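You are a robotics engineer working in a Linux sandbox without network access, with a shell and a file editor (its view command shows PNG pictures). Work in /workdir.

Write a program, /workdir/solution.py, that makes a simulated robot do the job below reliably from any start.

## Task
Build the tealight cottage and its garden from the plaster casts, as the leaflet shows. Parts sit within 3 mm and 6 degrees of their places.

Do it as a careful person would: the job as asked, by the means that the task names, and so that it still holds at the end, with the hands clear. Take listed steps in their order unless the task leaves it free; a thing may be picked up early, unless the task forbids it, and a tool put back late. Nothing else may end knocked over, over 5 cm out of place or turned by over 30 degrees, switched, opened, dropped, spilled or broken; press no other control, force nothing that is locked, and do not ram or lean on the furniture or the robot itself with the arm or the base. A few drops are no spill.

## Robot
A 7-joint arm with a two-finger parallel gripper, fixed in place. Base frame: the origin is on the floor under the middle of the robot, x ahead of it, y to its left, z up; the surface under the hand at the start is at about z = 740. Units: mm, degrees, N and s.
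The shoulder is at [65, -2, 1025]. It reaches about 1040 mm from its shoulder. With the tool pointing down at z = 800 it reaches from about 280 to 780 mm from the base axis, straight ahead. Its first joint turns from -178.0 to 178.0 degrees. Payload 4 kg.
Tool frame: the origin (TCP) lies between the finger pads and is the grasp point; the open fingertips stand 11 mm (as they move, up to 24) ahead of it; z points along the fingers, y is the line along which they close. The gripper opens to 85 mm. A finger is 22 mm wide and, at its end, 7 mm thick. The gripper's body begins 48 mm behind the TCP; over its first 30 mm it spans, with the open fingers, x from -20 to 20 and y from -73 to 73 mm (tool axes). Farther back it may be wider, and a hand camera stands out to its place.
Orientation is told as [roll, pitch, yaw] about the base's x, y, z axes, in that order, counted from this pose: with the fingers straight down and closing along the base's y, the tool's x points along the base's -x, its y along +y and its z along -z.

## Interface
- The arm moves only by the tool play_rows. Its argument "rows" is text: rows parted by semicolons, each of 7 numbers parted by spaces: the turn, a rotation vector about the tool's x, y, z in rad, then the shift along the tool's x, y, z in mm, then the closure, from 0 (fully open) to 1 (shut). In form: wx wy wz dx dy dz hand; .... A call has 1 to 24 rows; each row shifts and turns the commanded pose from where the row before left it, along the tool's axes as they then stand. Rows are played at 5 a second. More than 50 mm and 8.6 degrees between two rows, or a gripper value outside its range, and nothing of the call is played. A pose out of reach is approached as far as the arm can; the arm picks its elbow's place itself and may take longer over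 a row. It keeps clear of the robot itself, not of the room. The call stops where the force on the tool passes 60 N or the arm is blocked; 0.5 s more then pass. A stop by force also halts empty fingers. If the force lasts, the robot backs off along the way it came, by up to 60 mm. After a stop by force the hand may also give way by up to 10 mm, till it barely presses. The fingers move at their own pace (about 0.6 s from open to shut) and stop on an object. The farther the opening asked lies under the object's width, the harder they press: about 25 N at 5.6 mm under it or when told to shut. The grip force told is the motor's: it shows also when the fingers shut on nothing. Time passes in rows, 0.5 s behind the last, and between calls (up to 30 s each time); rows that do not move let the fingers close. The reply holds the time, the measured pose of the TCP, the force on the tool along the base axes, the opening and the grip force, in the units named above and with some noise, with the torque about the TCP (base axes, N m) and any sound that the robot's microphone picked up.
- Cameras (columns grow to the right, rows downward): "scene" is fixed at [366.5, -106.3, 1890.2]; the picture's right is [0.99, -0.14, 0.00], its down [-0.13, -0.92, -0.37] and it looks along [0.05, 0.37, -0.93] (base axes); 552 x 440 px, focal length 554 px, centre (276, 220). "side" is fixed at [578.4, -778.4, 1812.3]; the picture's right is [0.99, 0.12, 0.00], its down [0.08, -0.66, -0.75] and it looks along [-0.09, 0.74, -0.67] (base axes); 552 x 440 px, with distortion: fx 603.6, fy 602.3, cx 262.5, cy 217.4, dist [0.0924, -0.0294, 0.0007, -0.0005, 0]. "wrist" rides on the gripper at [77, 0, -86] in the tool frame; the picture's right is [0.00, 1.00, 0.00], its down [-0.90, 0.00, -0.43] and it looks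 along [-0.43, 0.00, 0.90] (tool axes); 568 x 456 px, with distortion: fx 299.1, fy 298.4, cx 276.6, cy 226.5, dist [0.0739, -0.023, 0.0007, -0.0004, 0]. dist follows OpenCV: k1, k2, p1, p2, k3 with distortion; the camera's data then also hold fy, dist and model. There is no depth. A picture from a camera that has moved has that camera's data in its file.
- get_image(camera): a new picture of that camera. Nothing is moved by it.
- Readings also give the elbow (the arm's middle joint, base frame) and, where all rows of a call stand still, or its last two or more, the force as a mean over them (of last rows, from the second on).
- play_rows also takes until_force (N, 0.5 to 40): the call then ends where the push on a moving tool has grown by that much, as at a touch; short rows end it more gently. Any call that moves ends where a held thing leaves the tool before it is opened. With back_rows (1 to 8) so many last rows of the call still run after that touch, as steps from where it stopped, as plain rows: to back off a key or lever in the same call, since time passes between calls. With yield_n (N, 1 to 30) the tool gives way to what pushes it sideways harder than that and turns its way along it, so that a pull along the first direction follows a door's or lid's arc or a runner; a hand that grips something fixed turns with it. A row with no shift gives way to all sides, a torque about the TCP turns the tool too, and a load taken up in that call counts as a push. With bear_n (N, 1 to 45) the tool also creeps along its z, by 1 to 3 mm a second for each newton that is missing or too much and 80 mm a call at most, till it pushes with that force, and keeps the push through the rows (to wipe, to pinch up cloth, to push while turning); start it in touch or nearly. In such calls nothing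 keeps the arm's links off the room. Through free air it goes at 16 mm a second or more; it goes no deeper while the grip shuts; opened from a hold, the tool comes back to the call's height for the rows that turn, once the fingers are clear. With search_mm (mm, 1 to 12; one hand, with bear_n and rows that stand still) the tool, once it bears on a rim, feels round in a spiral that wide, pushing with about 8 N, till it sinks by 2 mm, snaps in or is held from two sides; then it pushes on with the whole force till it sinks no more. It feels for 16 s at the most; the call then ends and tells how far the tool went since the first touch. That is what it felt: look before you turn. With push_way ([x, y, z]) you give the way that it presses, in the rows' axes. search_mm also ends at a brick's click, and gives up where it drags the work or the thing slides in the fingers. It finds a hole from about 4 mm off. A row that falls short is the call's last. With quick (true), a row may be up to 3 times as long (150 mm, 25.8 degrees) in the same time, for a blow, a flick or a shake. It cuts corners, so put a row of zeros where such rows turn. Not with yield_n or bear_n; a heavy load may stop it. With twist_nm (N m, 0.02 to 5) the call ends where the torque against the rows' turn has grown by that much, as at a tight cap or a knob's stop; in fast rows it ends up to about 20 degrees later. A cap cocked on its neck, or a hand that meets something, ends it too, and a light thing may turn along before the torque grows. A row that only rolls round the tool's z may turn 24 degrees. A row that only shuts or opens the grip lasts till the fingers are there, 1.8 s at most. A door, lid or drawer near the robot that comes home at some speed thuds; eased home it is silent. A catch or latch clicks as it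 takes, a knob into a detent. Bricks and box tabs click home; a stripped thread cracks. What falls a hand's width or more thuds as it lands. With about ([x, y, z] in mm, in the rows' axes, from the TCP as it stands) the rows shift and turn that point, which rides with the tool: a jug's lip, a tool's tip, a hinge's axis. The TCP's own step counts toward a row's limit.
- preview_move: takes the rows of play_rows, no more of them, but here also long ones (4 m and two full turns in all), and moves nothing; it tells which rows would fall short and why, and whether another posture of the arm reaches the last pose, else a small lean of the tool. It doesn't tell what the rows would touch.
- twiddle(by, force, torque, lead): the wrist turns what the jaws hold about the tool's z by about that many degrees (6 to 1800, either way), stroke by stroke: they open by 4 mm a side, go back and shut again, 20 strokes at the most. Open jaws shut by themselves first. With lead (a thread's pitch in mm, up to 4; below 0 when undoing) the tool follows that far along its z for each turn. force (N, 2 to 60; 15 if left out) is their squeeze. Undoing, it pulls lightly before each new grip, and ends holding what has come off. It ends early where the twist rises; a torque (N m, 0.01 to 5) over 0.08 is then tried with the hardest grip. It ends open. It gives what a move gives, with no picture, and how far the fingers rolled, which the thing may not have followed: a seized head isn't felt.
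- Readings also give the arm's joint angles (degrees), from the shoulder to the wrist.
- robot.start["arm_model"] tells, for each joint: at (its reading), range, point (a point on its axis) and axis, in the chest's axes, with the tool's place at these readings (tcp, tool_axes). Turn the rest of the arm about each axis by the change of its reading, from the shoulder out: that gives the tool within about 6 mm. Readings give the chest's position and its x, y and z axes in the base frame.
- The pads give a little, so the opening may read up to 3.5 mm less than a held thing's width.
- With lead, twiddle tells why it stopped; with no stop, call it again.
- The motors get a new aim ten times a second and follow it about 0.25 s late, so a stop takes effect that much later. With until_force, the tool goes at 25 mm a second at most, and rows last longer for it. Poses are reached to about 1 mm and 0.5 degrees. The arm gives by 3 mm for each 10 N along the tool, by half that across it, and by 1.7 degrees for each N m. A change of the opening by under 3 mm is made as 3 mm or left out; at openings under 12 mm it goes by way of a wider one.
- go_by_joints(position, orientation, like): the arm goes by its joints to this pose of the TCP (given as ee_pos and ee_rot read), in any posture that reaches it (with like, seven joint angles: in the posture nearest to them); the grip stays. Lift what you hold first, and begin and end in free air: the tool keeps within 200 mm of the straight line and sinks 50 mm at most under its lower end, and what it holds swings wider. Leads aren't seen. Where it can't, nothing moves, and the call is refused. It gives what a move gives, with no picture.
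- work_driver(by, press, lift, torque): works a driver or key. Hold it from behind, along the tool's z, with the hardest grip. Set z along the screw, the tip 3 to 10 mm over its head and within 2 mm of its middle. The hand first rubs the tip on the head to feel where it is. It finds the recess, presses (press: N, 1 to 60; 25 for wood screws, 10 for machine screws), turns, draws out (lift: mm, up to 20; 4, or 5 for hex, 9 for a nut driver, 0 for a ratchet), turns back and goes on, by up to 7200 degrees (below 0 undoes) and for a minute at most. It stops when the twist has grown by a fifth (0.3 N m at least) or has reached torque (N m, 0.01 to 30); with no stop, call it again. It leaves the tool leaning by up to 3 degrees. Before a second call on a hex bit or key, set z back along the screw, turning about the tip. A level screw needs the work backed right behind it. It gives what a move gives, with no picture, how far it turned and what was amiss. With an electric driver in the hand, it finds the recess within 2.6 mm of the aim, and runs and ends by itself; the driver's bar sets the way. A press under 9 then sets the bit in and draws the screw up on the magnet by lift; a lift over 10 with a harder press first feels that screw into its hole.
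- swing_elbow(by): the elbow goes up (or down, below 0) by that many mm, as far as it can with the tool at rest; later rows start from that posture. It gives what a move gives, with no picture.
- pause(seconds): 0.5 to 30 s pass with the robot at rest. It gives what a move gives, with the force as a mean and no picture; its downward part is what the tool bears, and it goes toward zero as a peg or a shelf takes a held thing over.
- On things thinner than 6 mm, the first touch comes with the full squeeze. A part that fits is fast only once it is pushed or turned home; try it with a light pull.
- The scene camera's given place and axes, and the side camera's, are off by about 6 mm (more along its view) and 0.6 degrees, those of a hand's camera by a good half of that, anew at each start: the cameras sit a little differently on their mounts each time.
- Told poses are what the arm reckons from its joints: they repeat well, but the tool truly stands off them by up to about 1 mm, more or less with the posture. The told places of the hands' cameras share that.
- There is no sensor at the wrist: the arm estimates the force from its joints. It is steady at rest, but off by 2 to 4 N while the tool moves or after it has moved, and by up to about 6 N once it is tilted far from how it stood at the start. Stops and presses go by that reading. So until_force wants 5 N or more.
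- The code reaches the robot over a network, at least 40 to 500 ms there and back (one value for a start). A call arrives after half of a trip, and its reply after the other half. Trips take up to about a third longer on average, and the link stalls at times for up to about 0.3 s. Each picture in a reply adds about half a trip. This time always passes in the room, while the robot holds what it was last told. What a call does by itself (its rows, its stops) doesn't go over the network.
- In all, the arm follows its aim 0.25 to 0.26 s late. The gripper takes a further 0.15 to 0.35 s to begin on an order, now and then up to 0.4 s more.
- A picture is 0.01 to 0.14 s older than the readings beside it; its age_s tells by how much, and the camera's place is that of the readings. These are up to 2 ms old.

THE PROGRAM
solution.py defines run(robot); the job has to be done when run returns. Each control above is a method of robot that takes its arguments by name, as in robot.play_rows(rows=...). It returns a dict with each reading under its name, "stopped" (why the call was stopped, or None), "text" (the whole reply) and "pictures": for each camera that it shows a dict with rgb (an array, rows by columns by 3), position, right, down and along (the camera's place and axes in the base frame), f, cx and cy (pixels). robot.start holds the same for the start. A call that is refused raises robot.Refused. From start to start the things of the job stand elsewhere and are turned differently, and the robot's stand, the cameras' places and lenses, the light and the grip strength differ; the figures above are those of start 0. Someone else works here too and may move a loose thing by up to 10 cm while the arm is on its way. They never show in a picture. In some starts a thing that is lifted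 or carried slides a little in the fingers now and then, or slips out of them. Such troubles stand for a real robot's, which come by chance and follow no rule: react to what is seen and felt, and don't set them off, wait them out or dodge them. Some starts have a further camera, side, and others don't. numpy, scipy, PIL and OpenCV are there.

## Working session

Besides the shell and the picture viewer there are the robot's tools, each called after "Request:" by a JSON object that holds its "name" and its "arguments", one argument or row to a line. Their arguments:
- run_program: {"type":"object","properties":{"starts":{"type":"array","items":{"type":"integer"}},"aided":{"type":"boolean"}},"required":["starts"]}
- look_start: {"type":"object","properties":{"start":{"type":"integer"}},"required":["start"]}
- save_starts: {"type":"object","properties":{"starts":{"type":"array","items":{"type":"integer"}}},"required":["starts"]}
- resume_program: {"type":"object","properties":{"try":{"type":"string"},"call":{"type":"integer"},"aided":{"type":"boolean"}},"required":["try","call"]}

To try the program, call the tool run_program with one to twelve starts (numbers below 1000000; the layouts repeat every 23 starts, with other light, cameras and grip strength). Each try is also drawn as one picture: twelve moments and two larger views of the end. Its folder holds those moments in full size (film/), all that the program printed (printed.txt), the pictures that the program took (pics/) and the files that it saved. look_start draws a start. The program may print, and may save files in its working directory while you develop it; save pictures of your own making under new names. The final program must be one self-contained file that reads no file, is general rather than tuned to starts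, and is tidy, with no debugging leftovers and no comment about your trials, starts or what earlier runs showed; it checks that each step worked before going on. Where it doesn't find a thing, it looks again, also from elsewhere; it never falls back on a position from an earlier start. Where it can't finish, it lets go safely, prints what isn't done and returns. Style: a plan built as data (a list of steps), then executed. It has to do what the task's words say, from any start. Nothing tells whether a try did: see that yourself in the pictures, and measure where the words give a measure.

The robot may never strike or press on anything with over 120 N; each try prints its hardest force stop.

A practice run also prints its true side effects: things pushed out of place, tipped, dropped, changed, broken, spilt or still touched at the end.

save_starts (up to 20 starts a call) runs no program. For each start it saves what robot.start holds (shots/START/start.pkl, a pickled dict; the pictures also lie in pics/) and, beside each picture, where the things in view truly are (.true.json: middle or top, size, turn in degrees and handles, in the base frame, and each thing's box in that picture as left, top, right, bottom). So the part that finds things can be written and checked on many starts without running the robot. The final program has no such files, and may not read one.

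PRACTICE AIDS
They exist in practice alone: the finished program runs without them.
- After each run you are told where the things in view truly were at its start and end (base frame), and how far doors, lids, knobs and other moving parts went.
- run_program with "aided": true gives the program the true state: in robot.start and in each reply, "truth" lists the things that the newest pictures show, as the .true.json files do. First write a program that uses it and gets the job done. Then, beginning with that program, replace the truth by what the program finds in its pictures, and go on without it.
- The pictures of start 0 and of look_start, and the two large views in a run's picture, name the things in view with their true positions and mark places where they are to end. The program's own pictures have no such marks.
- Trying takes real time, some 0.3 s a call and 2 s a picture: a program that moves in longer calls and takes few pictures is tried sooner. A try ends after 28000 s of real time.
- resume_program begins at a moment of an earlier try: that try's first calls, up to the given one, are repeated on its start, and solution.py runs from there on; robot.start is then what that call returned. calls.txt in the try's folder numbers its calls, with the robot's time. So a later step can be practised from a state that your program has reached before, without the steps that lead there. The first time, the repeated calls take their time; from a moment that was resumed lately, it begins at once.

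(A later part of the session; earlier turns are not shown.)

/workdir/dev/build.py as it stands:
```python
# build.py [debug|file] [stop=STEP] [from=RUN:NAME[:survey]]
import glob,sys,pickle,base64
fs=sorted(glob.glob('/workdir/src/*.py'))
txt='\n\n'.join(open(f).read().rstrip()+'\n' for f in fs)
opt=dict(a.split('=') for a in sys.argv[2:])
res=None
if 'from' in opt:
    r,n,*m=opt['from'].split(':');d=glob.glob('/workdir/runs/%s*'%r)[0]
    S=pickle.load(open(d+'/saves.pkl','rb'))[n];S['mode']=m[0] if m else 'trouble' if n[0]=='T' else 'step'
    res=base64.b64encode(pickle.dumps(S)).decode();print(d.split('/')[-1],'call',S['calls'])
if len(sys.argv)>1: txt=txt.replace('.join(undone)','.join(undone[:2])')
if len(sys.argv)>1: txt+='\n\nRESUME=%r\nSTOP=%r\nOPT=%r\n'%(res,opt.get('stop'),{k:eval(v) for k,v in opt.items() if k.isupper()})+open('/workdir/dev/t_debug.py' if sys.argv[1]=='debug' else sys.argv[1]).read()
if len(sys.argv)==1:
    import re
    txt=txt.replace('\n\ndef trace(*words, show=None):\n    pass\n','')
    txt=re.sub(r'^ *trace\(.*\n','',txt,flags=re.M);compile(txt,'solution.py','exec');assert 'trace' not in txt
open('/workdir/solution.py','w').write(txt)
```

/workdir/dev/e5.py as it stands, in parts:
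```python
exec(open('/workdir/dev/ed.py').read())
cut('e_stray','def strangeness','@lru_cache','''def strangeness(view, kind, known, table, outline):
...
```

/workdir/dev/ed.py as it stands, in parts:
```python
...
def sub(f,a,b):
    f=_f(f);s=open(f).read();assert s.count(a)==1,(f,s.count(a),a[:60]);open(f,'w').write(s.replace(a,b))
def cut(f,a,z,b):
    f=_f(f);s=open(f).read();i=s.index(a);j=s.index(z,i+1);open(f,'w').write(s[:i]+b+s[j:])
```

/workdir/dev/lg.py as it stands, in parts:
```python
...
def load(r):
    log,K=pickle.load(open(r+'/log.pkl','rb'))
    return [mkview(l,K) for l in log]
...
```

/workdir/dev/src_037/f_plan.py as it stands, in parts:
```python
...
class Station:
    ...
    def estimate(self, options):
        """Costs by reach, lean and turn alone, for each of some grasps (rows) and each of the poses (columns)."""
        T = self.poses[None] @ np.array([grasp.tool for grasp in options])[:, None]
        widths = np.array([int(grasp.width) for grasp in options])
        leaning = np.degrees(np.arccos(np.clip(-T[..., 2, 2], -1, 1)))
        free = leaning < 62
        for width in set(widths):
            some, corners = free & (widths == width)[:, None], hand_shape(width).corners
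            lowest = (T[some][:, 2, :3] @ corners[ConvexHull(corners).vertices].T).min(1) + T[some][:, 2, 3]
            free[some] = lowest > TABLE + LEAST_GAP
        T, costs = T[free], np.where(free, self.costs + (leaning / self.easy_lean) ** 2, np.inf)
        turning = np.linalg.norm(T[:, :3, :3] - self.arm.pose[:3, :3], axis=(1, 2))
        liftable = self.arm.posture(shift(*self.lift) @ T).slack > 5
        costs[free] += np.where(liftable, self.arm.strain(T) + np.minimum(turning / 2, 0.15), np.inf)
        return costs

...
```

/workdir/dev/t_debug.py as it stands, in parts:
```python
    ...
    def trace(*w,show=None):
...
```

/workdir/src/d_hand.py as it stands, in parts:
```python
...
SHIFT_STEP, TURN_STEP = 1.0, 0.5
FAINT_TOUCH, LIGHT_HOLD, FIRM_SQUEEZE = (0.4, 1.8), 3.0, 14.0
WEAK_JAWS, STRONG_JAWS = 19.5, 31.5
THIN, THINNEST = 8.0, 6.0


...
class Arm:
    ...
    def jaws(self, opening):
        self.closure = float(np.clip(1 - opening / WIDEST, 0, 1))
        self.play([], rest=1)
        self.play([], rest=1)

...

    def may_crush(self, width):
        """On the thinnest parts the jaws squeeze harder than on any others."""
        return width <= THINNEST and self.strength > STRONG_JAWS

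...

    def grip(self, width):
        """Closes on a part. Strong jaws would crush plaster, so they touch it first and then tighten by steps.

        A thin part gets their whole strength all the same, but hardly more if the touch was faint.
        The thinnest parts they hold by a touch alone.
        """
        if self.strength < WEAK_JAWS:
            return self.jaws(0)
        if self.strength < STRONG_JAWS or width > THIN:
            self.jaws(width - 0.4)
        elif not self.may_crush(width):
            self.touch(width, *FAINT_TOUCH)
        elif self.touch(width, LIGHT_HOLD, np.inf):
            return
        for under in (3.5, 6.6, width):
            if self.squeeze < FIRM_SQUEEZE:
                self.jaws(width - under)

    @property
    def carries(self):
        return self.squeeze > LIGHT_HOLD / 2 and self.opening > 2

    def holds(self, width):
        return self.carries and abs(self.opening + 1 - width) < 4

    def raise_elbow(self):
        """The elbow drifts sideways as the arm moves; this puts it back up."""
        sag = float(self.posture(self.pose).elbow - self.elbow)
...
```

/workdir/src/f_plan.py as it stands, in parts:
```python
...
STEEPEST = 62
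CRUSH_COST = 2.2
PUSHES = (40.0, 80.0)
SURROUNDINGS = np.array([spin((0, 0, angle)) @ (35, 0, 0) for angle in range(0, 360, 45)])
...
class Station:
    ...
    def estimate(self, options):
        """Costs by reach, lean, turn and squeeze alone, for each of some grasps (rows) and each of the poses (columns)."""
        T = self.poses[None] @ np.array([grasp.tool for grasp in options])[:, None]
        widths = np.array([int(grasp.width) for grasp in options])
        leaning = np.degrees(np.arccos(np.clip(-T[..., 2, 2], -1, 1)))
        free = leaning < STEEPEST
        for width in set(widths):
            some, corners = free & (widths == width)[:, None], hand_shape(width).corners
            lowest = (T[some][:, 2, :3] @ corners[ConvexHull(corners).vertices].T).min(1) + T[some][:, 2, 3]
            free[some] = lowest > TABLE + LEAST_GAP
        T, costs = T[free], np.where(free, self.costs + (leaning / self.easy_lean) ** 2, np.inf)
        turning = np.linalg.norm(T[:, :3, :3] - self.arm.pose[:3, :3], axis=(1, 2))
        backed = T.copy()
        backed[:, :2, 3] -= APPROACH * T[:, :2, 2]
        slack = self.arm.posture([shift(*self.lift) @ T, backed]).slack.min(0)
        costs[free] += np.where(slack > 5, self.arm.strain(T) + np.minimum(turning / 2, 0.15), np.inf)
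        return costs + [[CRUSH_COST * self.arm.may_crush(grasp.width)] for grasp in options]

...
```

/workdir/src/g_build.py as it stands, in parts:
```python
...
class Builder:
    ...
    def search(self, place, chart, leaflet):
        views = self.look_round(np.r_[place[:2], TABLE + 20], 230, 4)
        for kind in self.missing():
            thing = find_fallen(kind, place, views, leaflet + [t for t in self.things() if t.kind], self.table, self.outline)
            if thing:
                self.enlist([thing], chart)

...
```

```bash
cd /workdir && ls runs | sed 's/_.*//' | uniq -c | tail -12; for f in dev/x2[2-5].py dev/t_x.py; do echo "== $f"; head -30 $f; done; for d in runs/04[0-6]*; do echo $d $(tail -3 $d/printed.txt | cut -c1-300 | tr '\n' ' '); done
```

```text
      6 036
     12 037
      3 038
      1 039
      1 040
      1 041
      1 042
      1 043
      1 044
      6 045
      1 046
      6 047
== dev/x22.py
import pickle,glob,collections,numpy as np,os,re
first=collections.defaultdict(list);later=collections.defaultdict(list);mx=collections.defaultdict(list)
for d in sorted(glob.glob('/workdir/runs/*')):
    f=d+'/calls.pkl'
    if not os.path.exists(f) or not os.path.exists(d+'/trace.txt'): continue
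    C=pickle.load(open(f,'rb'))
    if not C or C[0][0]!='play_rows' or C[0][2].get('opening',99)>3: continue
    N=C[1][2]['finger_force'];last=None
    steps=[(int(m[2]),m[1]) for m in re.finditer(r'STEP (.*) @(\d+)',open(d+'/trace.txt').read())]
    for i,(n,k,r) in enumerate(C[:-1]):
        if n!='play_rows': continue
        o=round(85*(1-float(k['rows'].split()[-1])),1)
        name=[s for c,s in steps if c<=i][-1:] or ['']
        if o!=last and last is not None and o<last and 'opening' in C[i+1][2] and 2<C[i+1][2]['opening']<9:
            F=C[i+1][2]['finger_force']
            if o in (6.0,5.2,5.1): (first if last>12 else later)[name[0]].append((F,N,C[i+1][2]['opening']))
            if F>34.5: mx[name[0]].append((F,os.path.basename(d)[9:]))
        last=o
for n in first:
    for lab,a in (('first',first[n]),('later',later[n])):
        a=np.array(a)
        if len(a): print(n,lab,len(a),'hard',(a[:,0]>12).sum(),np.histogram(a[:,0],[-1,1.5,3,4,5,6,8,12,25,50])[0],'op',np.unique(a[:,2],return_counts=True))
for n in mx: print(n,sorted(mx[n])[::-1][:9])
== dev/x23.py
exec(open('/workdir/dev/off.py').read())
seen=set()
for d in sorted(glob.glob('/workdir/runs/03[0-8]_*')+glob.glob('/workdir/runs/02[5-9]_*'))[::-1]:
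    s=int(d.split('start')[-1])%23
    if s in seen or s%2!=int(sys.argv[1]) or not os.path.exists(d+'/saves.pkl'): continue
    try: R=Run(d);R.saves['right fence'];R.saves['left fence']
    except Exception: continue
    seen.add(s);out=[]
    for name in ('left fence','right fence'):
        for N in (25,35):
            b=R.builder(name);b.arm.strength=N;step=STEPS[name];t=b.pick(step);chain=[]
            for k in range(3):
                c,m,f=b.next_move(t,step)
                if not m: chain.append('--');break
                chain.append('%.1f%s w%d L%d/%d'%(c,'D' if f else 'R',m.grasp.width,180-lean(m.source@m.grasp.tool),180-lean(m.target@m.grasp.tool)))
                if f: break
                b.loose.remove(t);t=Thing(t.kind,m.target);b.loose.append(t)
            out.append('>'.join(chain))
    print(s,' | '.join(out),flush=True)
== dev/x24.py
exec(open('/workdir/dev/off.py').read())
CRUSH_COST=20
for d in sorted(glob.glob('/workdir/runs/03[0-8]_*')+glob.glob('/workdir/runs/02[5-9]_*'))[::-1]:
    s=int(d.split('start')[-1])%23
    if s!=2 or not os.path.exists(d+'/saves.pkl'): continue
    try: R=Run(d);R.saves['right fence'];R.saves['left fence']
    except Exception: continue
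    out=[]
    for name in ('left fence','right fence'):
        b=R.builder(name);b.arm.strength=35;step=STEPS[name];t=b.pick(step);chain=[]
        for k in range(3):
            c,m,f=b.next_move(t,step)
            if not m: chain.append('--');break
            chain.append('%.1f%s w%d L%d/%d'%(c,'D' if f else 'R',m.grasp.width,180-lean(m.source@m.grasp.tool),180-lean(m.target@m.grasp.tool)))
            if f: break
            b.loose.remove(t);t=Thing(t.kind,m.target);b.loose.append(t)
        out.append('>'.join(chain))
    print(d,b.arm.polar(b.base.T)[:2],heading(b.base.T[:3,0]),' | '.join(out),flush=True)
== dev/x25.py
exec(open('/workdir/dev/off.py').read())
FL={'tealight':([100],'x'),'right gable':([108],'x'),'ridge':([70],'x'),'front slab':([97],'y'),'right chimney pot':([86,180],'x')}
STEEPEST=100
for r in ('038_start57','045_start5','045_start109'):
  R=Run(r)
  for name,(angles,ax) in FL.items():
    self=R.builder(name);step=STEPS[name];kind=step.kind;thing=[t for t in self.loose if t.kind is kind][0];ax=np.eye(3)['xy'.index(ax)]
    for angle in angles:
        room=self.room(thing);source,spot=self.source(thing,room),self.free_spot(thing,room)
        for height in (0,8,16,30,45):
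            poses=[spot@flat(0,0,height,yaw)@kind.shape.grounded(turn(*angle*a)) for yaw in range(0,360,30) for a in (ax,-ax)]
            m=best_move(kind,source,Station(self.arm,room,poses,40*UP,45),16)
            if m: break
        print(r,name,angle,height,m and (round(m.cost,1),round(180-lean(m.source@m.grasp.tool)),round(180-lean(m.target@m.grasp.tool))))
        if not m: break
        self.loose.remove(thing);thing=Thing(kind,m.target);self.loose.append(thing)
== dev/t_x.py
def run(robot):
    np.set_printoptions(precision=2,suppress=True,linewidth=200)
    print(robot.start['text'])
    print({k:v for k,v in robot.start.items() if k not in('pictures','text')})
    r=robot.pause(seconds=0.5); print(r['text'])
    P=pose(r['ee_pos'],from_euler(r['ee_rot']))
    class A: closure=1.0
    rows=Arm.rows(A,P,line(P,shift(z=-16)@P,6))
    print(rows)
    print(robot.preview_move(rows=rows)['text'])
    r=robot.play_rows(rows=rows); print(r['text'])
runs/040_start48 13,3.7 32(1.5) | 31(1.4) | 31(1.5) | 30(1.7) | 31(1.5) | 31(1.5) relax 31(1.5) 2(1.6) | 31(1.5) 1(1.6) | 30(1.1) 1(1.6) | 31(1.5) 2(1.8) | 31(1.5) 1(1.7) | 31(1.5) 2(1.5) relax2 33(1.3) 6(1.5) | 32(1.1) 30(1.8) | 21(1.9) 21(1.6) | 33(1.3) 31(1.7) | 21(1.7) 20(1.4) | 33(1.3) 32(1.6)
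runs/041_start57 ridge: no grasp suits it. built 12 N 23.3 presses 1
runs/042_start48 ridge: no grasp suits it. ridge: the ridge is not where it was. built 12 N 29.0 presses 1
runs/043_start49 [9.9, 5.7] 7(1.6) 6(1.6) 7(1.6) 36(1.7) 38!(1.8)
runs/044_start49 [18, 9.9, 6.5, 3.3] 0.2/6.9>35.7 1.7/6.9>35.9 1.3/6.9>35.9 3.1/7.1>36.4 3.6/6.9>36.5 2.3/6.9>36.2 0.7/6.9>35.4 2.5/6.9>36.4 1.7/6.9>35.7 1.8/6.9>35.8 0.4/6.9>35.0 1.4/6.9>35.2 3.5/6.9>36.7 3.3/6.9>36.9 [18, 9.9, 7.2, 4.0] 0.2/8.1>39.2 1.3/6.9>36.0 0.1/8.1>38.3 0.0/8.1>39.5 2.9/6.9>19.2 1.6/6.9>21.0 1.9/6.9>35.4 1.3/6.9>19.1 0.0/7.1>37.6 1.3/6.9>36.0 0.0/8.1>39.0 1.5/6.9>35.5 2.0/6.9>21.7 0.3/7.1>21.2 [18, 6.5, 5.5] 1.9/6.9>35.3 3.2/6.9>36.9 3.3/6.9>36.7 3.4/6.9>36.7 3.1/6.9>36.6 3.6/6.9>36.6 3.3/6.9>19.6 1.0/6.9>34.9 3.2/6.9>36.4 3.0/6.9>37.2 2.9/7.1>35.8 3.5/6.9>36.6 2.7/6.9>36.2 3.1/7.1>19.3
runs/045_start1 ridge: the arm stopped: stopped in row 7: the held thing left the tool; the commanded pose is now the measured one. The cottage and its garden are built. built 20 N 34.7 presses 20
runs/045_start109 ridge: flipped. The cottage and its garden are built. built 20 N 34.2 presses 20
runs/045_start22 Stopping: the right fence could not be set. Not done: right fence, left fir. built 17 N 33.3 presses 18
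runs/045_start3 ridge: flipped. The cottage and its garden are built. built 20 N 17.5 presses 20
runs/045_start49 Stopping: the right gable could not be set. Not done: right gable, ridge. built 10 N 35.0 presses 10
runs/045_start5 ridge: flipped. The cottage and its garden are built. built 20 N 24.6 presses 21
runs/046_start22 built 18 N 33.3 presses 2
```

```bash
cd /workdir && grep -h "^built" runs/0*/printed.txt -H | sed 's/runs\///; s/\/printed.txt:built [0-9]* N//' | awk '{split($1,a,"start"); print a[2],$2}' | sort -n -u | sort -k2 -n | awk '{printf "%s:%s ",$1,$2}'
```

```text
1/printed.txt:built:0 6/printed.txt:built:0 7/printed.txt:built:0 4/printed.txt:built:1 3/printed.txt:built:10 2/printed.txt:built:11 14:15.0 101:15.8 111:15.9 11:16.6 45:16.6 118:17.1 18:17.5 8:17.6 12:18.4 31:18.7 44:19.0 5/printed.txt:built:19 36:19.1 103:19.3 23:19.6 40:19.7 33:19.9 0/printed.txt:built:20 30:20.5 115:20.9 106:21.0 100:21.3 25:21.3 17:21.6 21:21.8 35:22.5 105:22.7 37:22.8 42:22.8 41:22.9 15:23.0 57:23.3 38:23.4 29:24.0 47:24.0 16:24.4 32:25.0 107:25.9 104:26.3 117:26.4 113:26.5 102:26.7 108:26.7 114:27.1 112:27.9 10:28.6 39:28.9 48:29.0 19:29.4 20:29.9 46:30.2 34:30.8 13:31.3 110:31.7 27:32.6 9:32.6 43:32.7 22:33.3 116:33.6 109:34.2 49:35.0 
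```

```bash
cd /workdir && cat > dev/gr2.py <<'E'
import pickle,sys,glob,os,re
rows=[]
for d in sorted(glob.glob('/workdir/runs/04[457]*')):
    if not os.path.exists(d+'/calls.pkl'): continue
    C=pickle.load(open(d+'/calls.pkl','rb'));last=None
    N=float(re.search(r' N ([\d.]+)',open(d+'/printed.txt').read())[1]) if '044' not in d else 35
    if N<31.5: continue
    steps=[(int(m[2]),m[1]) for m in re.finditer(r'STEP (.*) @(\d+)',open(d+'/trace.txt').read())] if os.path.exists(d+'/trace.txt') else []
    for i,(n,k,r) in enumerate(C[:-2]):
        if n!='play_rows': continue
        o=round(85*(1-float(k['rows'].split()[-1])),1)
        if last is not None and o<last<7.5 and 3<o<4.1:
            name=([s for c,s in steps if c<=i][-1:] or [''])[0]
            print(d.split('/')[-1],N,name,'ask',last,'touch',C[i-1][2]['opening'],C[i-1][2]['finger_force'],'->',r['finger_force'],C[i+1][2]['finger_force'],C[i+2][2].get('finger_force'),'op',r['opening'],C[i+1][2]['opening'],'CRASH' if 'crash' in r['text'] else '')
        last=o
E
python3 dev/gr2.py
```

```text
045_start1 34.7 window wall ask 6.5 touch 7.2 0.9 -> 35.1 35.0 35.0 op 6.7 6.7 
045_start1 34.7 left wall ask 6.5 touch 6.7 1.1 -> 23.1 22.8 23.0 op 6.7 6.7 
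045_start1 34.7 right wall ask 6.5 touch 6.7 0.6 -> 35.5 35.0 35.4 op 6.7 6.7 
045_start1 34.7 door wall ask 6.5 touch 7.2 1.7 -> 35.0 34.6 34.6 op 6.7 6.7 
045_start109 34.2 window wall ask 6.5 touch 7.3 1.2 -> 34.1 33.8 34.4 op 6.9 6.9 
045_start109 34.2 left wall ask 6.5 touch 6.9 4.5 -> 35.3 35.2 35.3 op 6.9 6.9 
045_start109 34.2 right wall ask 6.5 touch 7.3 0.1 -> 38.2 37.8 38.0 op 6.9 6.9 
045_start109 34.2 door wall ask 6.5 touch 6.9 1.5 -> 17.9 18.4 18.1 op 6.9 6.9 
045_start22 33.3 window wall ask 6.5 touch 6.9 1.8 -> 33.3 33.7 34.1 op 6.9 6.9 
045_start22 33.3 left wall ask 6.5 touch 6.9 3.5 -> 34.5 34.7 34.5 op 6.9 6.9 
045_start22 33.3 right wall ask 6.5 touch 6.9 1.5 -> 33.5 33.9 34.2 op 6.9 6.9 
045_start22 33.3 door wall ask 6.5 touch 6.9 1.3 -> 17.5 17.3 17.3 op 6.9 6.9 
045_start49 35.0 window wall ask 6.5 touch 7.1 0.0 -> 16.6 16.7 16.8 op 6.9 6.9 
045_start49 35.0 left wall ask 6.5 touch 6.9 1.6 -> 19.4 19.7 19.8 op 6.9 6.9 
045_start49 35.0 right wall ask 6.5 touch 6.9 5.9 -> 36.9 37.5 37.6 op 6.9 6.9 
045_start49 35.0 door wall ask 6.5 touch 6.9 1.4 -> 35.3 35.5 35.5 op 6.9 6.9 
047_start1 34.7 window wall ask 6.5 touch 7.2 1.0 -> 35.8 35.2 35.7 op 6.7 6.7 
047_start1 34.7 left wall ask 7.3 touch 6.7 2.4 -> 35.2 36.0 35.7 op 6.7 6.7 
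047_start1 34.7 right wall ask 7.1 touch 6.7 1.2 -> 35.3 35.7 36.0 op 6.7 6.7 
047_start1 34.7 door wall ask 6.5 touch 7.2 0.5 -> 33.6 34.2 34.0 op 6.7 6.7 
047_start109 34.2 window wall ask 6.5 touch 6.9 0.9 -> 18.7 18.9 18.5 op 6.9 6.9 
047_start109 34.2 left wall ask 6.5 touch 6.9 1.0 -> 34.4 34.7 34.9 op 6.9 6.9 
047_start109 34.2 right wall ask 6.5 touch 6.9 1.6 -> 38.1 37.6 37.8 op 6.9 6.9 
047_start109 34.2 door wall ask 6.9 touch 6.9 1.6 -> 17.7 17.9 17.8 op 6.9 6.9 
047_start22 33.3 window wall ask 6.7 touch 6.9 1.7 -> 37.8 37.4 16.5 op 6.9 6.9 
047_start22 33.3 window wall ask 6.5 touch 6.9 1.1 -> 33.2 34.1 33.2 op 6.9 6.9 
047_start22 33.3 left wall ask 6.5 touch 6.9 0.8 -> 23.7 22.8 23.4 op 6.9 6.9 
047_start22 33.3 right wall ask 6.5 touch 6.9 0.6 -> 34.1 33.2 33.1 op 6.9 6.9 
047_start22 33.3 door wall ask 6.5 touch 6.9 1.5 -> 32.8 33.1 33.0 op 6.9 6.9 
047_start49 35.0 window wall ask 7.0 touch 6.9 1.2 -> 35.6 35.8 36.0 op 6.9 6.9 
047_start49 35.0 left wall ask 6.6 touch 8.1 0.0 -> 41.3 21.8 22.2 op 8.7 8.1 CRASH
047_start49 35.0 left wall ask 6.5 touch 6.9 1.6 -> 21.2 21.2 20.8 op 6.9 6.9 
```

```bash
cd /workdir && cat > dev/t_x.py <<'E'
def run(robot):
    def ask(o):
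        rows="0 0 0 0 0 0 %.3f"%(1-o/85)
        robot.play_rows(rows=rows);r=robot.play_rows(rows=rows);return r
    for under in (0.3,0.45,0.6,0.7,0.8,0.9):
        out=[]
        for k in range(7):
            ask(11.5);r=ask(6.85-under);out.append('%.0f'%r['finger_force'])
            if r['opening']>7.6: out[-1]+='(%.1f)'%r['opening']
        print(under,' '.join(out),end=' | ')
E
python3 dev/build.py dev/t_x.py; sed -n 255,262p runs/047_start49/calls.txt | cut -c1-100; grep -n "get_image" runs/047_start1/calls.txt | head -0; python3 - <<'E'
import pickle
for s in (1,109):
    C=pickle.load(open('/workdir/runs/047_start%d/calls.pkl'%s,'rb'))
    for i,(n,k,r) in enumerate(C):
        if n=='play_rows' and abs(85*(1-float(k['rows'].split()[-1]))-9.86)<0.1: print(s,i);break
E
```

```text
255 494.5 s play_rows
256 494.7 s get_image
257 496.4 s play_rows
258 499.6 s play_rows
259 499.9 s get_image
260 501.5 s play_rows
261 502.5 s play_rows
262 504.0 s play_rows
1 214
109 196
```

Request:
{"name": "resume_program", "arguments": {
  "try": "047_start49",
  "call": 259
}}

```text
start 49: the program ran to its end; ended at 697 s after 168 calls; force stops 0; side effects: ct side0 is still touched; picture: runs/048_start49/film.png
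truly, at the start (base frame, mm): garden base middle [476.0, 466.0, 748.0], turned -44.0 degrees; battery tealight middle [857.0, 176.0, 757.0], turned 168.0 degrees; corner post middle [74.0, 611.0, 776.0], turned -146.0 degrees; corner post middle [344.0, 281.0, 776.0], turned 151.0 degrees; corner post middle [257.0, 378.0, 776.0], turned -31.0 degrees; corner post middle [214.0, 703.0, 776.0], turned 115.0 degrees; picket fence middle [182.0, 455.0, 764.0], turned -48.0 degrees; picket fence middle [212.0, 481.0, 764.0], turned -48.0 degrees; side wall middle [242.0, 508.0, 776.0], turned -48.0 degrees; side wall middle [272.0, 535.0, 776.0], turned -48.0 degrees; door wall middle [302.0, 561.0, 776.0], turned -48.0 degrees; window wall middle [332.0, 588.0, 776.0], turned -48.0 degrees; cottage gable middle [324.0, 743.0, 770.0], turned 87.0 degrees; roof slab middle [639.0, 271.0, 754.0], turned 163.0 degrees; chimney pot middle [444.0, 235.0, 752.0], turned -47.0 degrees; potted fir middle [375.0, 383.0, 769.0], turned 21.0 degrees
truly, at the end (base frame, mm): garden base middle [476.0, 466.0, 748.0], turned -44.0 degrees; battery tealight middle [492.0, 482.0, 767.0], turned 171.0 degrees; corner post middle [549.0, 472.0, 783.0], turned 136.0 degrees; corner post middle [435.0, 492.0, 783.0], turned -44.0 degrees; corner post middle [505.0, 426.0, 783.0], turned 46.0 degrees; corner post middle [479.0, 539.0, 783.0], turned -133.0 degrees; picket fence middle [182.0, 455.0, 764.0], turned -48.0 degrees; picket fence middle [212.0, 481.0, 764.0], turned -48.0 degrees; side wall middle [242.0, 508.0, 776.0], turned -48.0 degrees; side wall middle [272.0, 535.0, 776.0], turned -48.0 degrees; door wall middle [302.0, 561.0, 776.0], turned -48.0 degrees; window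 wall middle [514.0, 506.0, 784.0], turned -44.0 degrees; cottage gable middle [324.0, 743.0, 770.0], turned 87.0 degrees; roof slab middle [639.0, 271.0, 754.0], turned 163.0 degrees; chimney pot middle [444.0, 235.0, 752.0], turned -47.0 degrees; potted fir middle [375.0, 383.0, 769.0], turned 21.0 degrees
0.3 3 5 5 5 5 5 5 | 0.45 5 5 5 5 5 5 5 | 0.6 5 5 5 5 5 4 5 | 0.7 4 5 5 5 4 5 5 | 0.8 4 5 5 5 5 4 4 | 0.9 5 5 5 5 4 5 4 |
```

```bash
cd /workdir && python3 - <<'E'
exec(open('dev/ed.py').read())
sub('d_hand','''FAINT_TOUCH, LIGHT_HOLD, FIRM_SQUEEZE = (0.4, 1.8), 3.0, 14.0
WEAK_JAWS, STRONG_JAWS = 19.5, 31.5
THIN, THINNEST = 8.0, 6.0
''','''LIGHT_HOLD, FIRM_SQUEEZE = 3.6, 14.0
WEAK_JAWS, STRONG_JAWS = 19.5, 30.0
THIN = 8.0
''')
cut('d_hand','    def may_crush(self, width):','    @property\n    def carries','''    def grip(self, width):
        """Closes on a part. All but weak jaws could crush plaster, so they touch it first and then tighten by steps."""
        if self.strength < WEAK_JAWS:
            return self.jaws(0)
        if self.strength > STRONG_JAWS and width <= THIN:
            return self.grip_lightly(width)
        for under in (0.4, 3.5, 6.6, width):
            if self.squeeze < FIRM_SQUEEZE:
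                self.jaws(width - under)

    def grip_lightly(self, width):
        """A thin part gets the jaws' whole strength as soon as they tighten, so strong ones only close just onto it."""
        for under in np.linspace(0.3, 0.7, 9):
            self.jaws(width + 4.6)
            self.jaws(width - under)
            if self.squeeze > LIGHT_HOLD:
                return

''')
sub('d_hand','self.squeeze > LIGHT_HOLD / 2 and','self.squeeze > 0.4 * LIGHT_HOLD and')
sub('f_plan','CRUSH_COST = 2.2\n','')
sub('f_plan','''        return costs + [[CRUSH_COST * self.arm.may_crush(grasp.width)] for grasp in options]''','''        return costs''')
sub('f_plan','Costs by reach, lean, turn and squeeze alone','Costs by reach, lean and turn alone')
E
grep -n "def grip" -A28 src/d_hand.py; cat src/c_kit.py; grep -n "STEP front slab" -A150 runs/047_start109/trace.txt | grep -v "base \|miss\|elbow" | cut -c1-170 | head -90
```

```text
218:    def grip(self, width):
219-        """Closes on a part. All but weak jaws could crush plaster, so they touch it first and then tighten by steps."""
220-        if self.strength < WEAK_JAWS:
221-            return self.jaws(0)
222-        if self.strength > STRONG_JAWS and width <= THIN:
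223-            return self.grip_lightly(width)
224-        for under in (0.4, 3.5, 6.6, width):
225-            if self.squeeze < FIRM_SQUEEZE:
226-                self.jaws(width - under)
227-
228:    def grip_lightly(self, width):
229-        """A thin part gets the jaws' whole strength as soon as they tighten, so strong ones only close just onto it."""
230-        for under in np.linspace(0.3, 0.7, 9):
231-            self.jaws(width + 4.6)
232-            self.jaws(width - under)
233-            if self.squeeze > LIGHT_HOLD:
234-                return
235-
236-    @property
237-    def carries(self):
238-        return self.squeeze > 0.4 * LIGHT_HOLD and self.opening > 2
239-
240-    def holds(self, width):
241-        return self.carries and abs(self.opening + 1 - width) < 4
242-
243-    def raise_elbow(self):
244-        """The elbow drifts sideways as the arm moves; this puts it back up."""
245-        sag = float(self.posture(self.pose).elbow - self.elbow)
246-        if sag > 8:
247-            self.note(self.robot.swing_elbow(by=round(sag) + 10))
248-            trace("elbow", round(sag), round(float(self.posture(self.pose).elbow - self.elbow)))
249-
250-    def unwind(self):
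251-        """Brings an arm that has got into a twisted posture back to a plain one, high over the table."""
252-        azimuth = np.clip(self.polar(self.pose)[0], -75, 75)
253-        for radius in (480, 400, 560, 480):
254-            T = self.from_polar([azimuth, radius, 1120, 0, 0, 0])
255-            with contextlib.suppress(self.robot.Refused):
256-                return self.note(self.robot.go_by_joints(position=T[:3, 3].tolist(), orientation=euler(T).tolist(),
# ---------------------------------------------------------------- the kit and the plan

TABLE = 740.0
ROUND = tuple(range(0, 360, 15))

# A way to hold a part: the axis along which the jaws close, the part's width there, the outline of
# the faces that the pads meet (in the other two axes), spots on them to aim at, a cost, the least
# share of the largest possible contact that will do, and how far the faces lie off the part's middle.
Grip = namedtuple("Grip", "axis width face spots cost least off", defaults=[0.3, 0.0])


def patch(u, v):
    (u0, u1), (v0, v1) = span(u), span(v)
    return [(u0, v0), (u1, v0), (u1, v1), (u0, v1)]


class Kind:
    """A sort of thing.

    `tint` is its colour beside the table's, `turns` are the turns about its z that leave it the same,
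    and `twins` are poses with the same outline, which only a close look tells apart. `rests` are
    the poses in which it may be stood on the table for a new grasp, the upright one first.
    """

    def __init__(self, name, solids, tint, turns=(0, 180), twins=(), grips=(), rests=(np.eye(4),), shutters=(), **looks):
        self.name, self.shape, self.tint = name, Shape(solids, **looks), np.array(tint)
        self.turns, self.twins, self.grips, self.rests, self.shutters = turns, twins, grips, rests, shutters


def wall(name, length, shutters):
    """A wall, with blue shutters at some distances from its middle."""
    spots = [(0, 46), (-14, 46), (14, 46), (-length / 2 + 9, 28), (length / 2 - 9, 28)]
    grips = [Grip(1, 6.85, patch(length, (0, 55.4)), spots, 0.0),
             Grip(0, length, patch(6.85, (0, 55.4)), [(0, 42), (0, 28)], 1.5, 0.12),
             Grip(2, 55.4, patch(length, 6.85), [(0, 0), (-length / 4, 0), (length / 4, 0)], 1.5, 0.12)]
    on_end = shift(z=length / 2) @ turn(y=90) @ shift(z=-27.7)
    return Kind(name, [box(length, 6.85, (0, 55.4))], (-0.43, 0.0, 0.2), grips=grips, rests=(np.eye(4), on_end),
                shutters=[(side * x, z) for side in (-1, 1) for x in shutters for z in range(23, 41, 2)])


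def both_sides(solid):
    return [solid, solid.moved(turn(z=180))]


BASE = Kind("base", [box(200, 162, (0, 16)), lathe([(19.6, 10.2), (19.6, 16)], 0, 23, sides=36, hole=True)]
            + [box((x - 9.3, x + 9.3), (y - 9.3, y + 9.3), (7.2, 16), hole=True) for x in (-48, 48) for y in (-9, 55)]
            + [lathe([(11.5, 8.2), (11.5, 16)], x, -33, hole=True) for x in (-78, 78)]
            + [box((x - 28.45, x + 28.45), (-70.85, -63.15), (8.2, 16), hole=True) for x in (-44, 44)],
            (-0.69, 0.3, 0.0), turns=(0,), twins=[turn(z=180)])
SLOTS = [shift(0, y, 8) for y in range(-100, 101, 40)]
RACK = Kind("rack", [box(100, 244, (2, 18))] + [box(100, (y - 4.6, y + 4.6), (8, 18), hole=True) for y in range(-100, 101, 40)],
            (-0.4, 0.0, -0.5), step=3.0)
TEALIGHT = Kind("tealight", [lathe([(19.1, 0), (19.1, 16.5)], sides=36), lathe([(2.4, 16.5), (4.6, 23.4), (0, 34)], sides=12)],
                (-0.31, 0.0, 0.33), turns=ROUND, step=3.0, grips=[Grip(1, 38.2, patch(9, (0, 16.5)), [(0, 12)], 0.0)])
POST = Kind("post", [box(17.8, 17.8, (0, 64.6)),
                     box((5, 8.9), 8.2, (0, 64.6), hole=True), box(8.2, (5, 8.9), (0, 64.6), hole=True),
                     lathe([(2.9, 64.6), (2.9, 69.3), (1.75, 72)], sides=12)],
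            (-0.4, 0.0, -0.6), turns=(0,), twins=[turn(z=a) for a in (90, 180, 270)], step=1.5,
            grips=[Grip(axis, 17.8, patch(17.8, (0, 64.6)), [(0, 52), (0, 43), (0, 33)], 0.0) for axis in (0, 1)])
SIDE_WALL = wall("side wall", 52.7, [9.6])
DOOR_WALL = wall("door wall", 84.5, [14.5, 33.5])
WINDOW_WALL = wall("window wall", 84.5, [7.6, 26.6])
DOOR = [(x, z) for x in (-4, 0, 4) for z in range(13, 32, 3)]
GABLE = Kind("gable", [prism([(-46, 0), (46, 0), (46, 7.5), (8.5, 36.7), (-8.5, 36.7), (-46, 7.5)], 18),
                       lathe([(2.95, 36.7), (2.95, 56), (1.77, 59)], sides=12)]
             + both_sides(prism([(46, 0), (46, 7.5), (50.3, 12.6), (53.1, 10.2), (51.5, 0)], 18)), (-0.44, 0.0, 0.05),
             grips=[Grip(0, 18, [(-46, 0), (46, 0), (46, 7.5), (8.5, 36.7), (-8.5, 36.7), (-46, 7.5)], [(0, 22)], 0.0),
                    Grip(1, 5.9, patch(3, (39, 56)), [(0, 47)], 2.5)])
RIDGE = Kind("ridge", [box(123.6, 15.7, (0, 11.4))] + both_sides(lathe([(3.7, 0), (3.7, 11.4)], 48, sides=16, hole=True)),
             (-0.37, -0.03, -0.4), grips=[Grip(1, 15.7, patch(123.6, (0, 11.4)), [(0, 7)], 0.0),
                                        Grip(2, 11.4, patch(80, 15.7), [(0, 0), (0, -3), (0, 3)], 1.0)])
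DORMER = [(-14, 9.5), (-3.3, 22.3), (12.5, 9.5)]
SLAB = Kind("slab", [box(123.5, 46, (4, 9.5)),
                     Solid([(x, y, z) for x in (-11, 11) for y, z in DORMER] + [(0, 0.2, 27), (0, 22.2, 9.5)])]
            + both_sides(box((32.5, 37.5), 35, (0, 4))), (-1.16, -0.24, -0.25), turns=(0,), twins=[turn(z=180)],
            grips=[Grip(0, 22, DORMER, [(-2, 15)], 0.0), Grip(1, 46, patch(123.5, (4, 9.5)), [(0, 7)], 0.5),
                   Grip(2, 5.5, patch(123.5, 46), [(x, y) for x in (-51, 51) for y in (-19, 19)], 1.5, off=-6.75)])
POT = Kind("chimney pot", [lathe([(7.45, 0), (7.45, 19.3)]), lathe([(9, 19.3), (9, 23.9)]),
                           lathe([(3.55, 0), (3.55, 19.3)], sides=16, hole=True),
                           lathe([(3.55, 19.3), (3.55, 23.9)], sides=16, hole=True)],
           (-0.8, -0.12, -0.7), turns=ROUND,
           grips=[Grip(1, 18, patch(6, (19.3, 23.9)), [(0, 21.6)], 0.0), Grip(1, 14.9, patch(6, (0, 19.3)), [(0, 5)], 2.0)])
FENCE = Kind("fence", [box(56, 7, (0, 11))]
             + [Solid([(x + u, y, z) for u, z in [(-3.45, 11), (3.45, 11), (3.45, 28), (0, 32), (-3.45, 28)] for y in (-3, 3)])
                for x in range(-24, 25, 12)], (-0.35, 0.0, 0.2), step=1.5,
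             grips=[Grip(1, 6, patch(56, (12, 29)), [(0, 22)], 0.0),
                    Grip(0, 56, patch(6, (0, 28)), [(0, 22), (0, 8)], 0.5, 0.12)])
FIR = Kind("fir", [lathe([(10.9, 0), (10.9, 17.7)]), lathe([(12.2, 17.7), (15.2, 19.6), (10.3, 30.2)]),
                   lathe([(10.3, 30.2), (12.4, 32.2), (7.2, 42.5)]), lathe([(7.2, 42.5), (9, 44.5), (0, 60)])],
           (-0.32, 0.35, -0.9), turns=ROUND, matt=True, grips=[Grip(1, 30, patch(7, (17.6, 21.6)), [(0, 19.6)], 0.0)])
RACKED = [FENCE, SIDE_WALL, DOOR_WALL, WINDOW_WALL]
OUTERMOST = [SLAB, POT, FENCE, FIR]


class Step:
    """One part to set: its place in the base's frame, how far it slides in, the earlier steps whose
    parts carry or guide it, and the direction that it comes from (in its own frame)."""

    def __init__(self, name, kind, place, depth, guides=(), way=UP):
        self.name, self.kind, self.place, self.depth, self.guides, self.way = name, kind, place, depth, guides, way


ROOF = shift(0, -46, 79.5) @ turn(x=38) @ shift(0, 23.9, -4)
BETWEEN_EAVE_AND_RIDGE = spin((-19, 0, 0)) @ UP
PLAN = [
    Step("tealight", TEALIGHT, flat(0, 23, 10.2, 0), 5.8),
    Step("front left post", POST, flat(-48, -9, 7.2, 0), 8.8),
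    Step("front right post", POST, flat(48, -9, 7.2, 90), 8.8),
    Step("back right post", POST, flat(48, 55, 7.2, 180), 8.8),
    Step("back left post", POST, flat(-48, 55, 7.2, 270), 8.8),
    Step("window wall", WINDOW_WALL, flat(0, 55, 16, 0), 56, ("back left post", "back right post")),
    Step("left wall", SIDE_WALL, flat(-48, 23, 16, 90), 56, ("front left post", "back left post")),
    Step("right wall", SIDE_WALL, flat(48, 23, 16, 90), 56, ("front right post", "back right post")),
    Step("door wall", DOOR_WALL, flat(0, -9, 16, 0), 56, ("front left post", "front right post")),
    Step("left gable", GABLE, flat(-48, 23, 72, 0), 7.2, ("front left post", "back left post")),
    Step("right gable", GABLE, flat(48, 23, 72, 0), 7.2, ("front right post", "back right post")),
    Step("ridge", RIDGE, flat(0, 23, 108.7, 0), 22.3, ("left gable", "right gable")),
    Step("back slab", SLAB, flat(0, 23, 0, 180) @ ROOF, 8, ("left gable", "right gable"), BETWEEN_EAVE_AND_RIDGE),
    Step("front slab", SLAB, flat(0, 23, 0, 0) @ ROOF, 8, ("left gable", "right gable"), BETWEEN_EAVE_AND_RIDGE),
    Step("left chimney pot", POT, flat(-48, 23, 120.2, 0), 11, ("left gable",)),
    Step("right chimney pot", POT, flat(48, 23, 120.2, 0), 11, ("right gable",)),
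    Step("left fence", FENCE, flat(-44, -67, 8.2, 0), 7.8),
    Step("right fence", FENCE, flat(44, -67, 8.2, 0), 7.8),
    Step("left fir", FIR, flat(-78, -33, 8.2, 0), 7.8),
    Step("right fir", FIR, flat(78, -33, 8.2, 0), 7.8),
]
STEPS = {step.name: step for step in PLAN}
466:STEP front slab @687
467-[192/189] pin slab 0.95 [81. 51.] [-1.6 -1.9 -0.   0.  -0.   0.4]
468-grasp False 5.7 46 lean 50 47 tips 0 97
469-[193/190] between 0.65 [ 0.03 -0.38  0.14  0.02 -0.01 -0.27] [ 0.09  0.97  0.6   1.04  1.15 -0.11]
470-opening 46.5 19.5 [-1.6  0.4  3. ]
471-[194/191] hold SLID 0.72 [0.5  0.89 0.75] [0.  1.8 0. ] [ 0.   -0.06  0.06  0.31  0.03 -0.06]
473-[195/192] hold 0.58 [0.87 0.74 0.6 ] [0. 0. 0.] [-0.02 -0.02 -0.    0.26  0.08 -0.06]
474-down [ 0.5   0.23 -0.42] [-0.8  0.1  5.2]
475-DROPPED flip front slab
476-TROUBLE flipped T3 @713
479-slot 0 fence 0.28 [-71. -63. -86. -91.] [ 0.1 -0.2  0.   0.   0.   0. ] -0.05
480-slot 1 fence 0.25 [-74. -77. -70. -78.] [-25.5  -1.2   0.1 -10.7  -0.    0.1] -0.89
481-slot 2 fence 0.25 [-81. -72. -63. -98.] [ 44.7  -1.1   0.1 -11.    0.   -0.1] -0.24
482-slot 3 fence 0.26 [-60. -46. -73. -73.] [-0.3  0.5  0.   0.   0.  -0.1] -0.19
483-slot 4 fence 0.85 [110. 110.  15.  68.] [ 0.  -0.2  0.   0.   0.  -0.1] 0.54
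484-slot 5 fence 0.88 [157. 157.  43.  14.] [ 0.  -0.2  0.   0.   0.   0.2] 0.63
485-slot 0 fence 0.28 [-71. -63. -86. -91.] [ 0.1 -0.2  0.   0.   0.   0. ] -0.05
486-slot 1 fence 0.25 [-74. -77. -70. -78.] [-25.5  -1.2   0.1 -10.7  -0.    0.1] -0.89
487-slot 2 fence 0.25 [-81. -72. -63. -98.] [ 44.7  -1.1   0.1 -11.    0.   -0.1] -0.24
488-slot 3 fence 0.26 [-60. -46. -73. -73.] [-0.3  0.5  0.   0.   0.  -0.1] -0.19
489-slot 4 fence 0.85 [110. 110.  15.  68.] [ 0.  -0.2  0.   0.   0.  -0.1] 0.54
490-slot 5 fence 0.88 [157. 157.  43.  14.] [ 0.  -0.2  0.   0.   0.   0.2] 0.63
491-stock 5 [('fence', 308.0, 317.0, 0), ('fence', 280.0, 288.0, 0), ('chimney pot', 731.0, 27.0, 0), ('chimney pot', 771.0, 1.0, 0), ('fir', 649.0, -89.0, 0), ('fir', 63
492-[196/207] pin slab 0.25 [-56. -66.] [ 0.6  0.6  0.  -0.   0.   1.9]
493-[197/207] pin slab 0.26 [-59. -53.] [   0.5    1.8   -0.     0.     0.  -179.9]
495-[198/208] pin slab 0.29 [-80. -74.] [ -0.1  -1.4   0.2   0.    0.  180. ]
496-[199/208] pin slab 0.34 [ -57. -112.] [-3.3 -1.2  0.1 -0.   0.  -0.5]
498-[200/209] pin slab 0.25 [-172. -171.] [  -0.1   -0.2   -0.1    0.     0.  -180. ]
499-[201/209] pin slab 0.32 [-142. -124.] [  -3.1   -0.2   -0.     0.     0.  -180. ]
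500-[202/210] pin slab 0.23 [-223. -255.] [-0.1 -0.9 -0.   0.  -0.  -0.9]
501-[203/210] pin slab 0.29 [-173. -173.] [-3.2 -1.9  0.1 -0.  -0.   0.1]
502-TROUBLE the slab is not where it was T4 @764
505-slot 0 fence 0.32 [-47. -58. -74. -92.] [25.4 -0.3  0.   0.   0.  -0.1] -0.01
506-slot 1 fence 0.25 [-87. -79. -67. -73.] [-25.1  -1.    0.1 -10.8   0.   -0. ] -1.03
507-slot 2 fence 0.27 [-83. -71. -63. -99.] [ 44.5  -1.1   0.1 -11.2   0.   -0.1] -0.22
508-slot 3 fence 0.3 [-45. -51. -76. -83.] [-37.7   0.7   0.    0.    0.   -0.3] -0.0
509-slot 4 fence 0.85 [111. 112.  12.  61.] [ 0.1 -0.3  0.   0.   0.   0.1] 0.58
510-slot 5 fence 0.86 [150. 151.  36.  24.] [ 0.1 -0.1  0.   0.   0.   0.2] 0.66
511-slot 0 fence 0.32 [-47. -58. -74. -92.] [25.4 -0.3  0.   0.   0.  -0.1] -0.01
512-slot 1 fence 0.25 [-87. -79. -67. -73.] [-25.1  -1.    0.1 -10.8   0.   -0. ] -1.03
513-slot 2 fence 0.27 [-83. -71. -63. -99.] [ 44.5  -1.1   0.1 -11.2   0.   -0.1] -0.22
514-slot 3 fence 0.3 [-45. -51. -76. -83.] [-37.7   0.7   0.    0.    0.   -0.3] -0.0
515-slot 4 fence 0.85 [111. 112.  12.  61.] [ 0.1 -0.3  0.   0.   0.   0.1] 0.58
516-slot 5 fence 0.86 [150. 151.  36.  24.] [ 0.1 -0.1  0.   0.   0.   0.2] 0.66
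518-[204/230] verify front slab 0.42 [  0.36   2.07   2.01   0.17   1.07 179.68] [-9.  4.]
520-fallen slab 0.9 425 [0.98] [257.8 461.  750.2] [ 0.    0.61 -0.8 ]
521-fallen slab 0.9 418 [0.98] [257.8 461.  750.2] [-0.   -0.61 -0.8 ]
522-fallen slab 0.9 419 [0.98] [257.8 461.  750.2] [-0.   -0.61 -0.8 ]
523-fallen slab 0.9 419 [0.98] [257.8 461.  750.2] [-0.   -0.61 -0.8 ]
524-fallen slab 0.66 167 [0.69] [258.  461.5 747.3] [ 0.   -0.51 -0.86]
525-fallen slab 0.91 427 [0.98] [257.8 461.  750.2] [ 0.    0.61 -0.8 ]
526-fallen slab 0.9 419 [0.98] [257.8 461.  750.2] [-0.   -0.61 -0.8 ]
527-fallen slab 0.9 419 [0.98] [257.8 461.  750.3] [-0.   -0.61 -0.8 ]
528-fallen slab 0.91 426 [0.98] [257.8 461.  750.2] [ 0.    0.61 -0.8 ]
529-fallen slab 0.9 419 [0.98] [257.8 461.  750.2] [-0.   -0.61 -0.8 ]
530-fallen slab 0.73 225 [0.97] [253.1 454.3 761. ] [-0.   0.6  0.8]
531-fallen slab 0.73 225 [0.97] [253.1 454.3 761. ] [-0.   0.6  0.8]
532-[205/234] found slab 0.87 [257.7 461.  750.7] [ 0.   0.6 -0.8]
533-stock 4 [('fence', 308.0, 317.0, 0), ('fence', 280.0, 288.0, 0), ('chimney pot', 772.0, 0.0, 0), ('chimney pot', 732.0, 26.0, 0), ('fir', 634.0, 84.0, 0), ('fir', 650
534-PUSH [238. 437. 773.] [264. 468. 773.]
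535-TROUBLE no grasp suits it T5 @829
538-slot 0 fence 0.33 [ -46.  -55.  -71. -104.] [25.3 -0.3  0.   0.   0.  -0.1] -0.01
539-slot 1 fence 0.23 [-89. -92. -79. -75.] [37.1  0.4  0.1 11.1 -0.  -0.2] 0.07
540-slot 2 fence 0.3 [-88. -72. -56. -90.] [ 43.8  -0.9   0.1 -11.2  -0.    0. ] -0.15
541-slot 3 fence 0.25 [-73. -51. -83. -82.] [-0.1  0.7  0.   0.   0.   0. ] -0.19
542-slot 4 fence 0.84 [114. 114.  11. -40.] [ 0.1 -0.3  0.   0.   0.   0. ] 0.59
543-slot 5 fence 0.9 [159. 159.  45.  36.] [ 0.1 -0.3  0.   0.   0.   0.2] 0.68
544-slot 0 fence 0.33 [ -46.  -55.  -71. -104.] [25.3 -0.3  0.   0.   0.  -0.1] -0.01
545-slot 1 fence 0.23 [-89. -92. -79. -75.] [37.1  0.4  0.1 11.1 -0.  -0.2] 0.07
546-slot 2 fence 0.3 [-88. -72. -56. -90.] [ 43.8  -0.9   0.1 -11.2  -0.    0. ] -0.15
547-slot 3 fence 0.25 [-73. -51. -83. -82.] [-0.1  0.7  0.   0.   0.   0. ] -0.19
548-slot 4 fence 0.84 [114. 114.  11. -40.] [ 0.1 -0.3  0.   0.   0.   0. ] 0.59
549-slot 5 fence 0.9 [159. 159.  45.  36.] [ 0.1 -0.3  0.   0.   0.   0.2] 0.68
550-stock 5 [('fence', 308.0, 317.0, 0), ('fence', 280.0, 288.0, 0), ('chimney pot', 774.0, 2.0, 0), ('fir', 650.0, -88.0, 0), ('fir', 634.0, 82.0, 0), ('chimney pot', 73
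551-[206/248] pin slab 0.25 [-36. -69.] [ 0.   1.4 -0.  -0.  -0.  -0.1]
552-[207/248] pin slab 0.22 [-61. -72.] [-1.5  1.   0.   0.  -0.  -5.7]
554-[208/249] pin slab 0.34 [-94. -96.] [-0.7 -1.2 -0.1 -0.  -0.   0.1]
555-[209/249] pin slab 0.34 [-97. -93.] [  -0.7   -1.2   -0.1    0.    -0.  -179.9]
557-[210/250] pin slab 0.36 [-119. -114.] [  -0.7   -1.4   -0.1    0.     0.  -179.9]
558-[211/250] pin slab 0.35 [-118. -115.] [  -0.7   -1.4   -0.1    0.     0.  -179.9]
559-[212/251] pin slab 0.32 [-149. -202.] [-0.7  1.4 -0.1  0.   0.  -0. ]
560-[213/251] pin slab 0.31 [-159. -201.] [-0.7  1.4 -0.1  0.   0.  -0. ]
561-TROUBLE the slab is not where it was T6 @878
564-slot 0 fence 0.3 [-65. -61. -71. -91.] [ 0.5 -0.3  0.   0.   0.   0. ] -0.04
565-slot 1 fence 0.26 [-81. -79. -82. -66.] [25.2  0.3  0.1 10.3 -0.  -0.4] 0.06
566-slot 2 fence 0.28 [-91. -69. -55. -79.] [ 43.8  -0.8   0.1 -11.4  -0.    0.1] -0.09
567-slot 3 fence 0.25 [-58. -46. -68. -69.] [0.2 0.8 0.  0.  0.  0. ] -0.08
568-slot 4 fence 0.88 [122. 122.  22.  64.] [ 0.  -0.4  0.   0.   0.   0. ] 0.55
569-slot 5 fence 0.89 [158. 158.  41.  31.] [ 0.1 -0.3  0.   0.   0.   0.1] 0.65
570-slot 0 fence 0.3 [-65. -61. -71. -91.] [ 0.5 -0.3  0.   0.   0.   0. ] -0.04
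```

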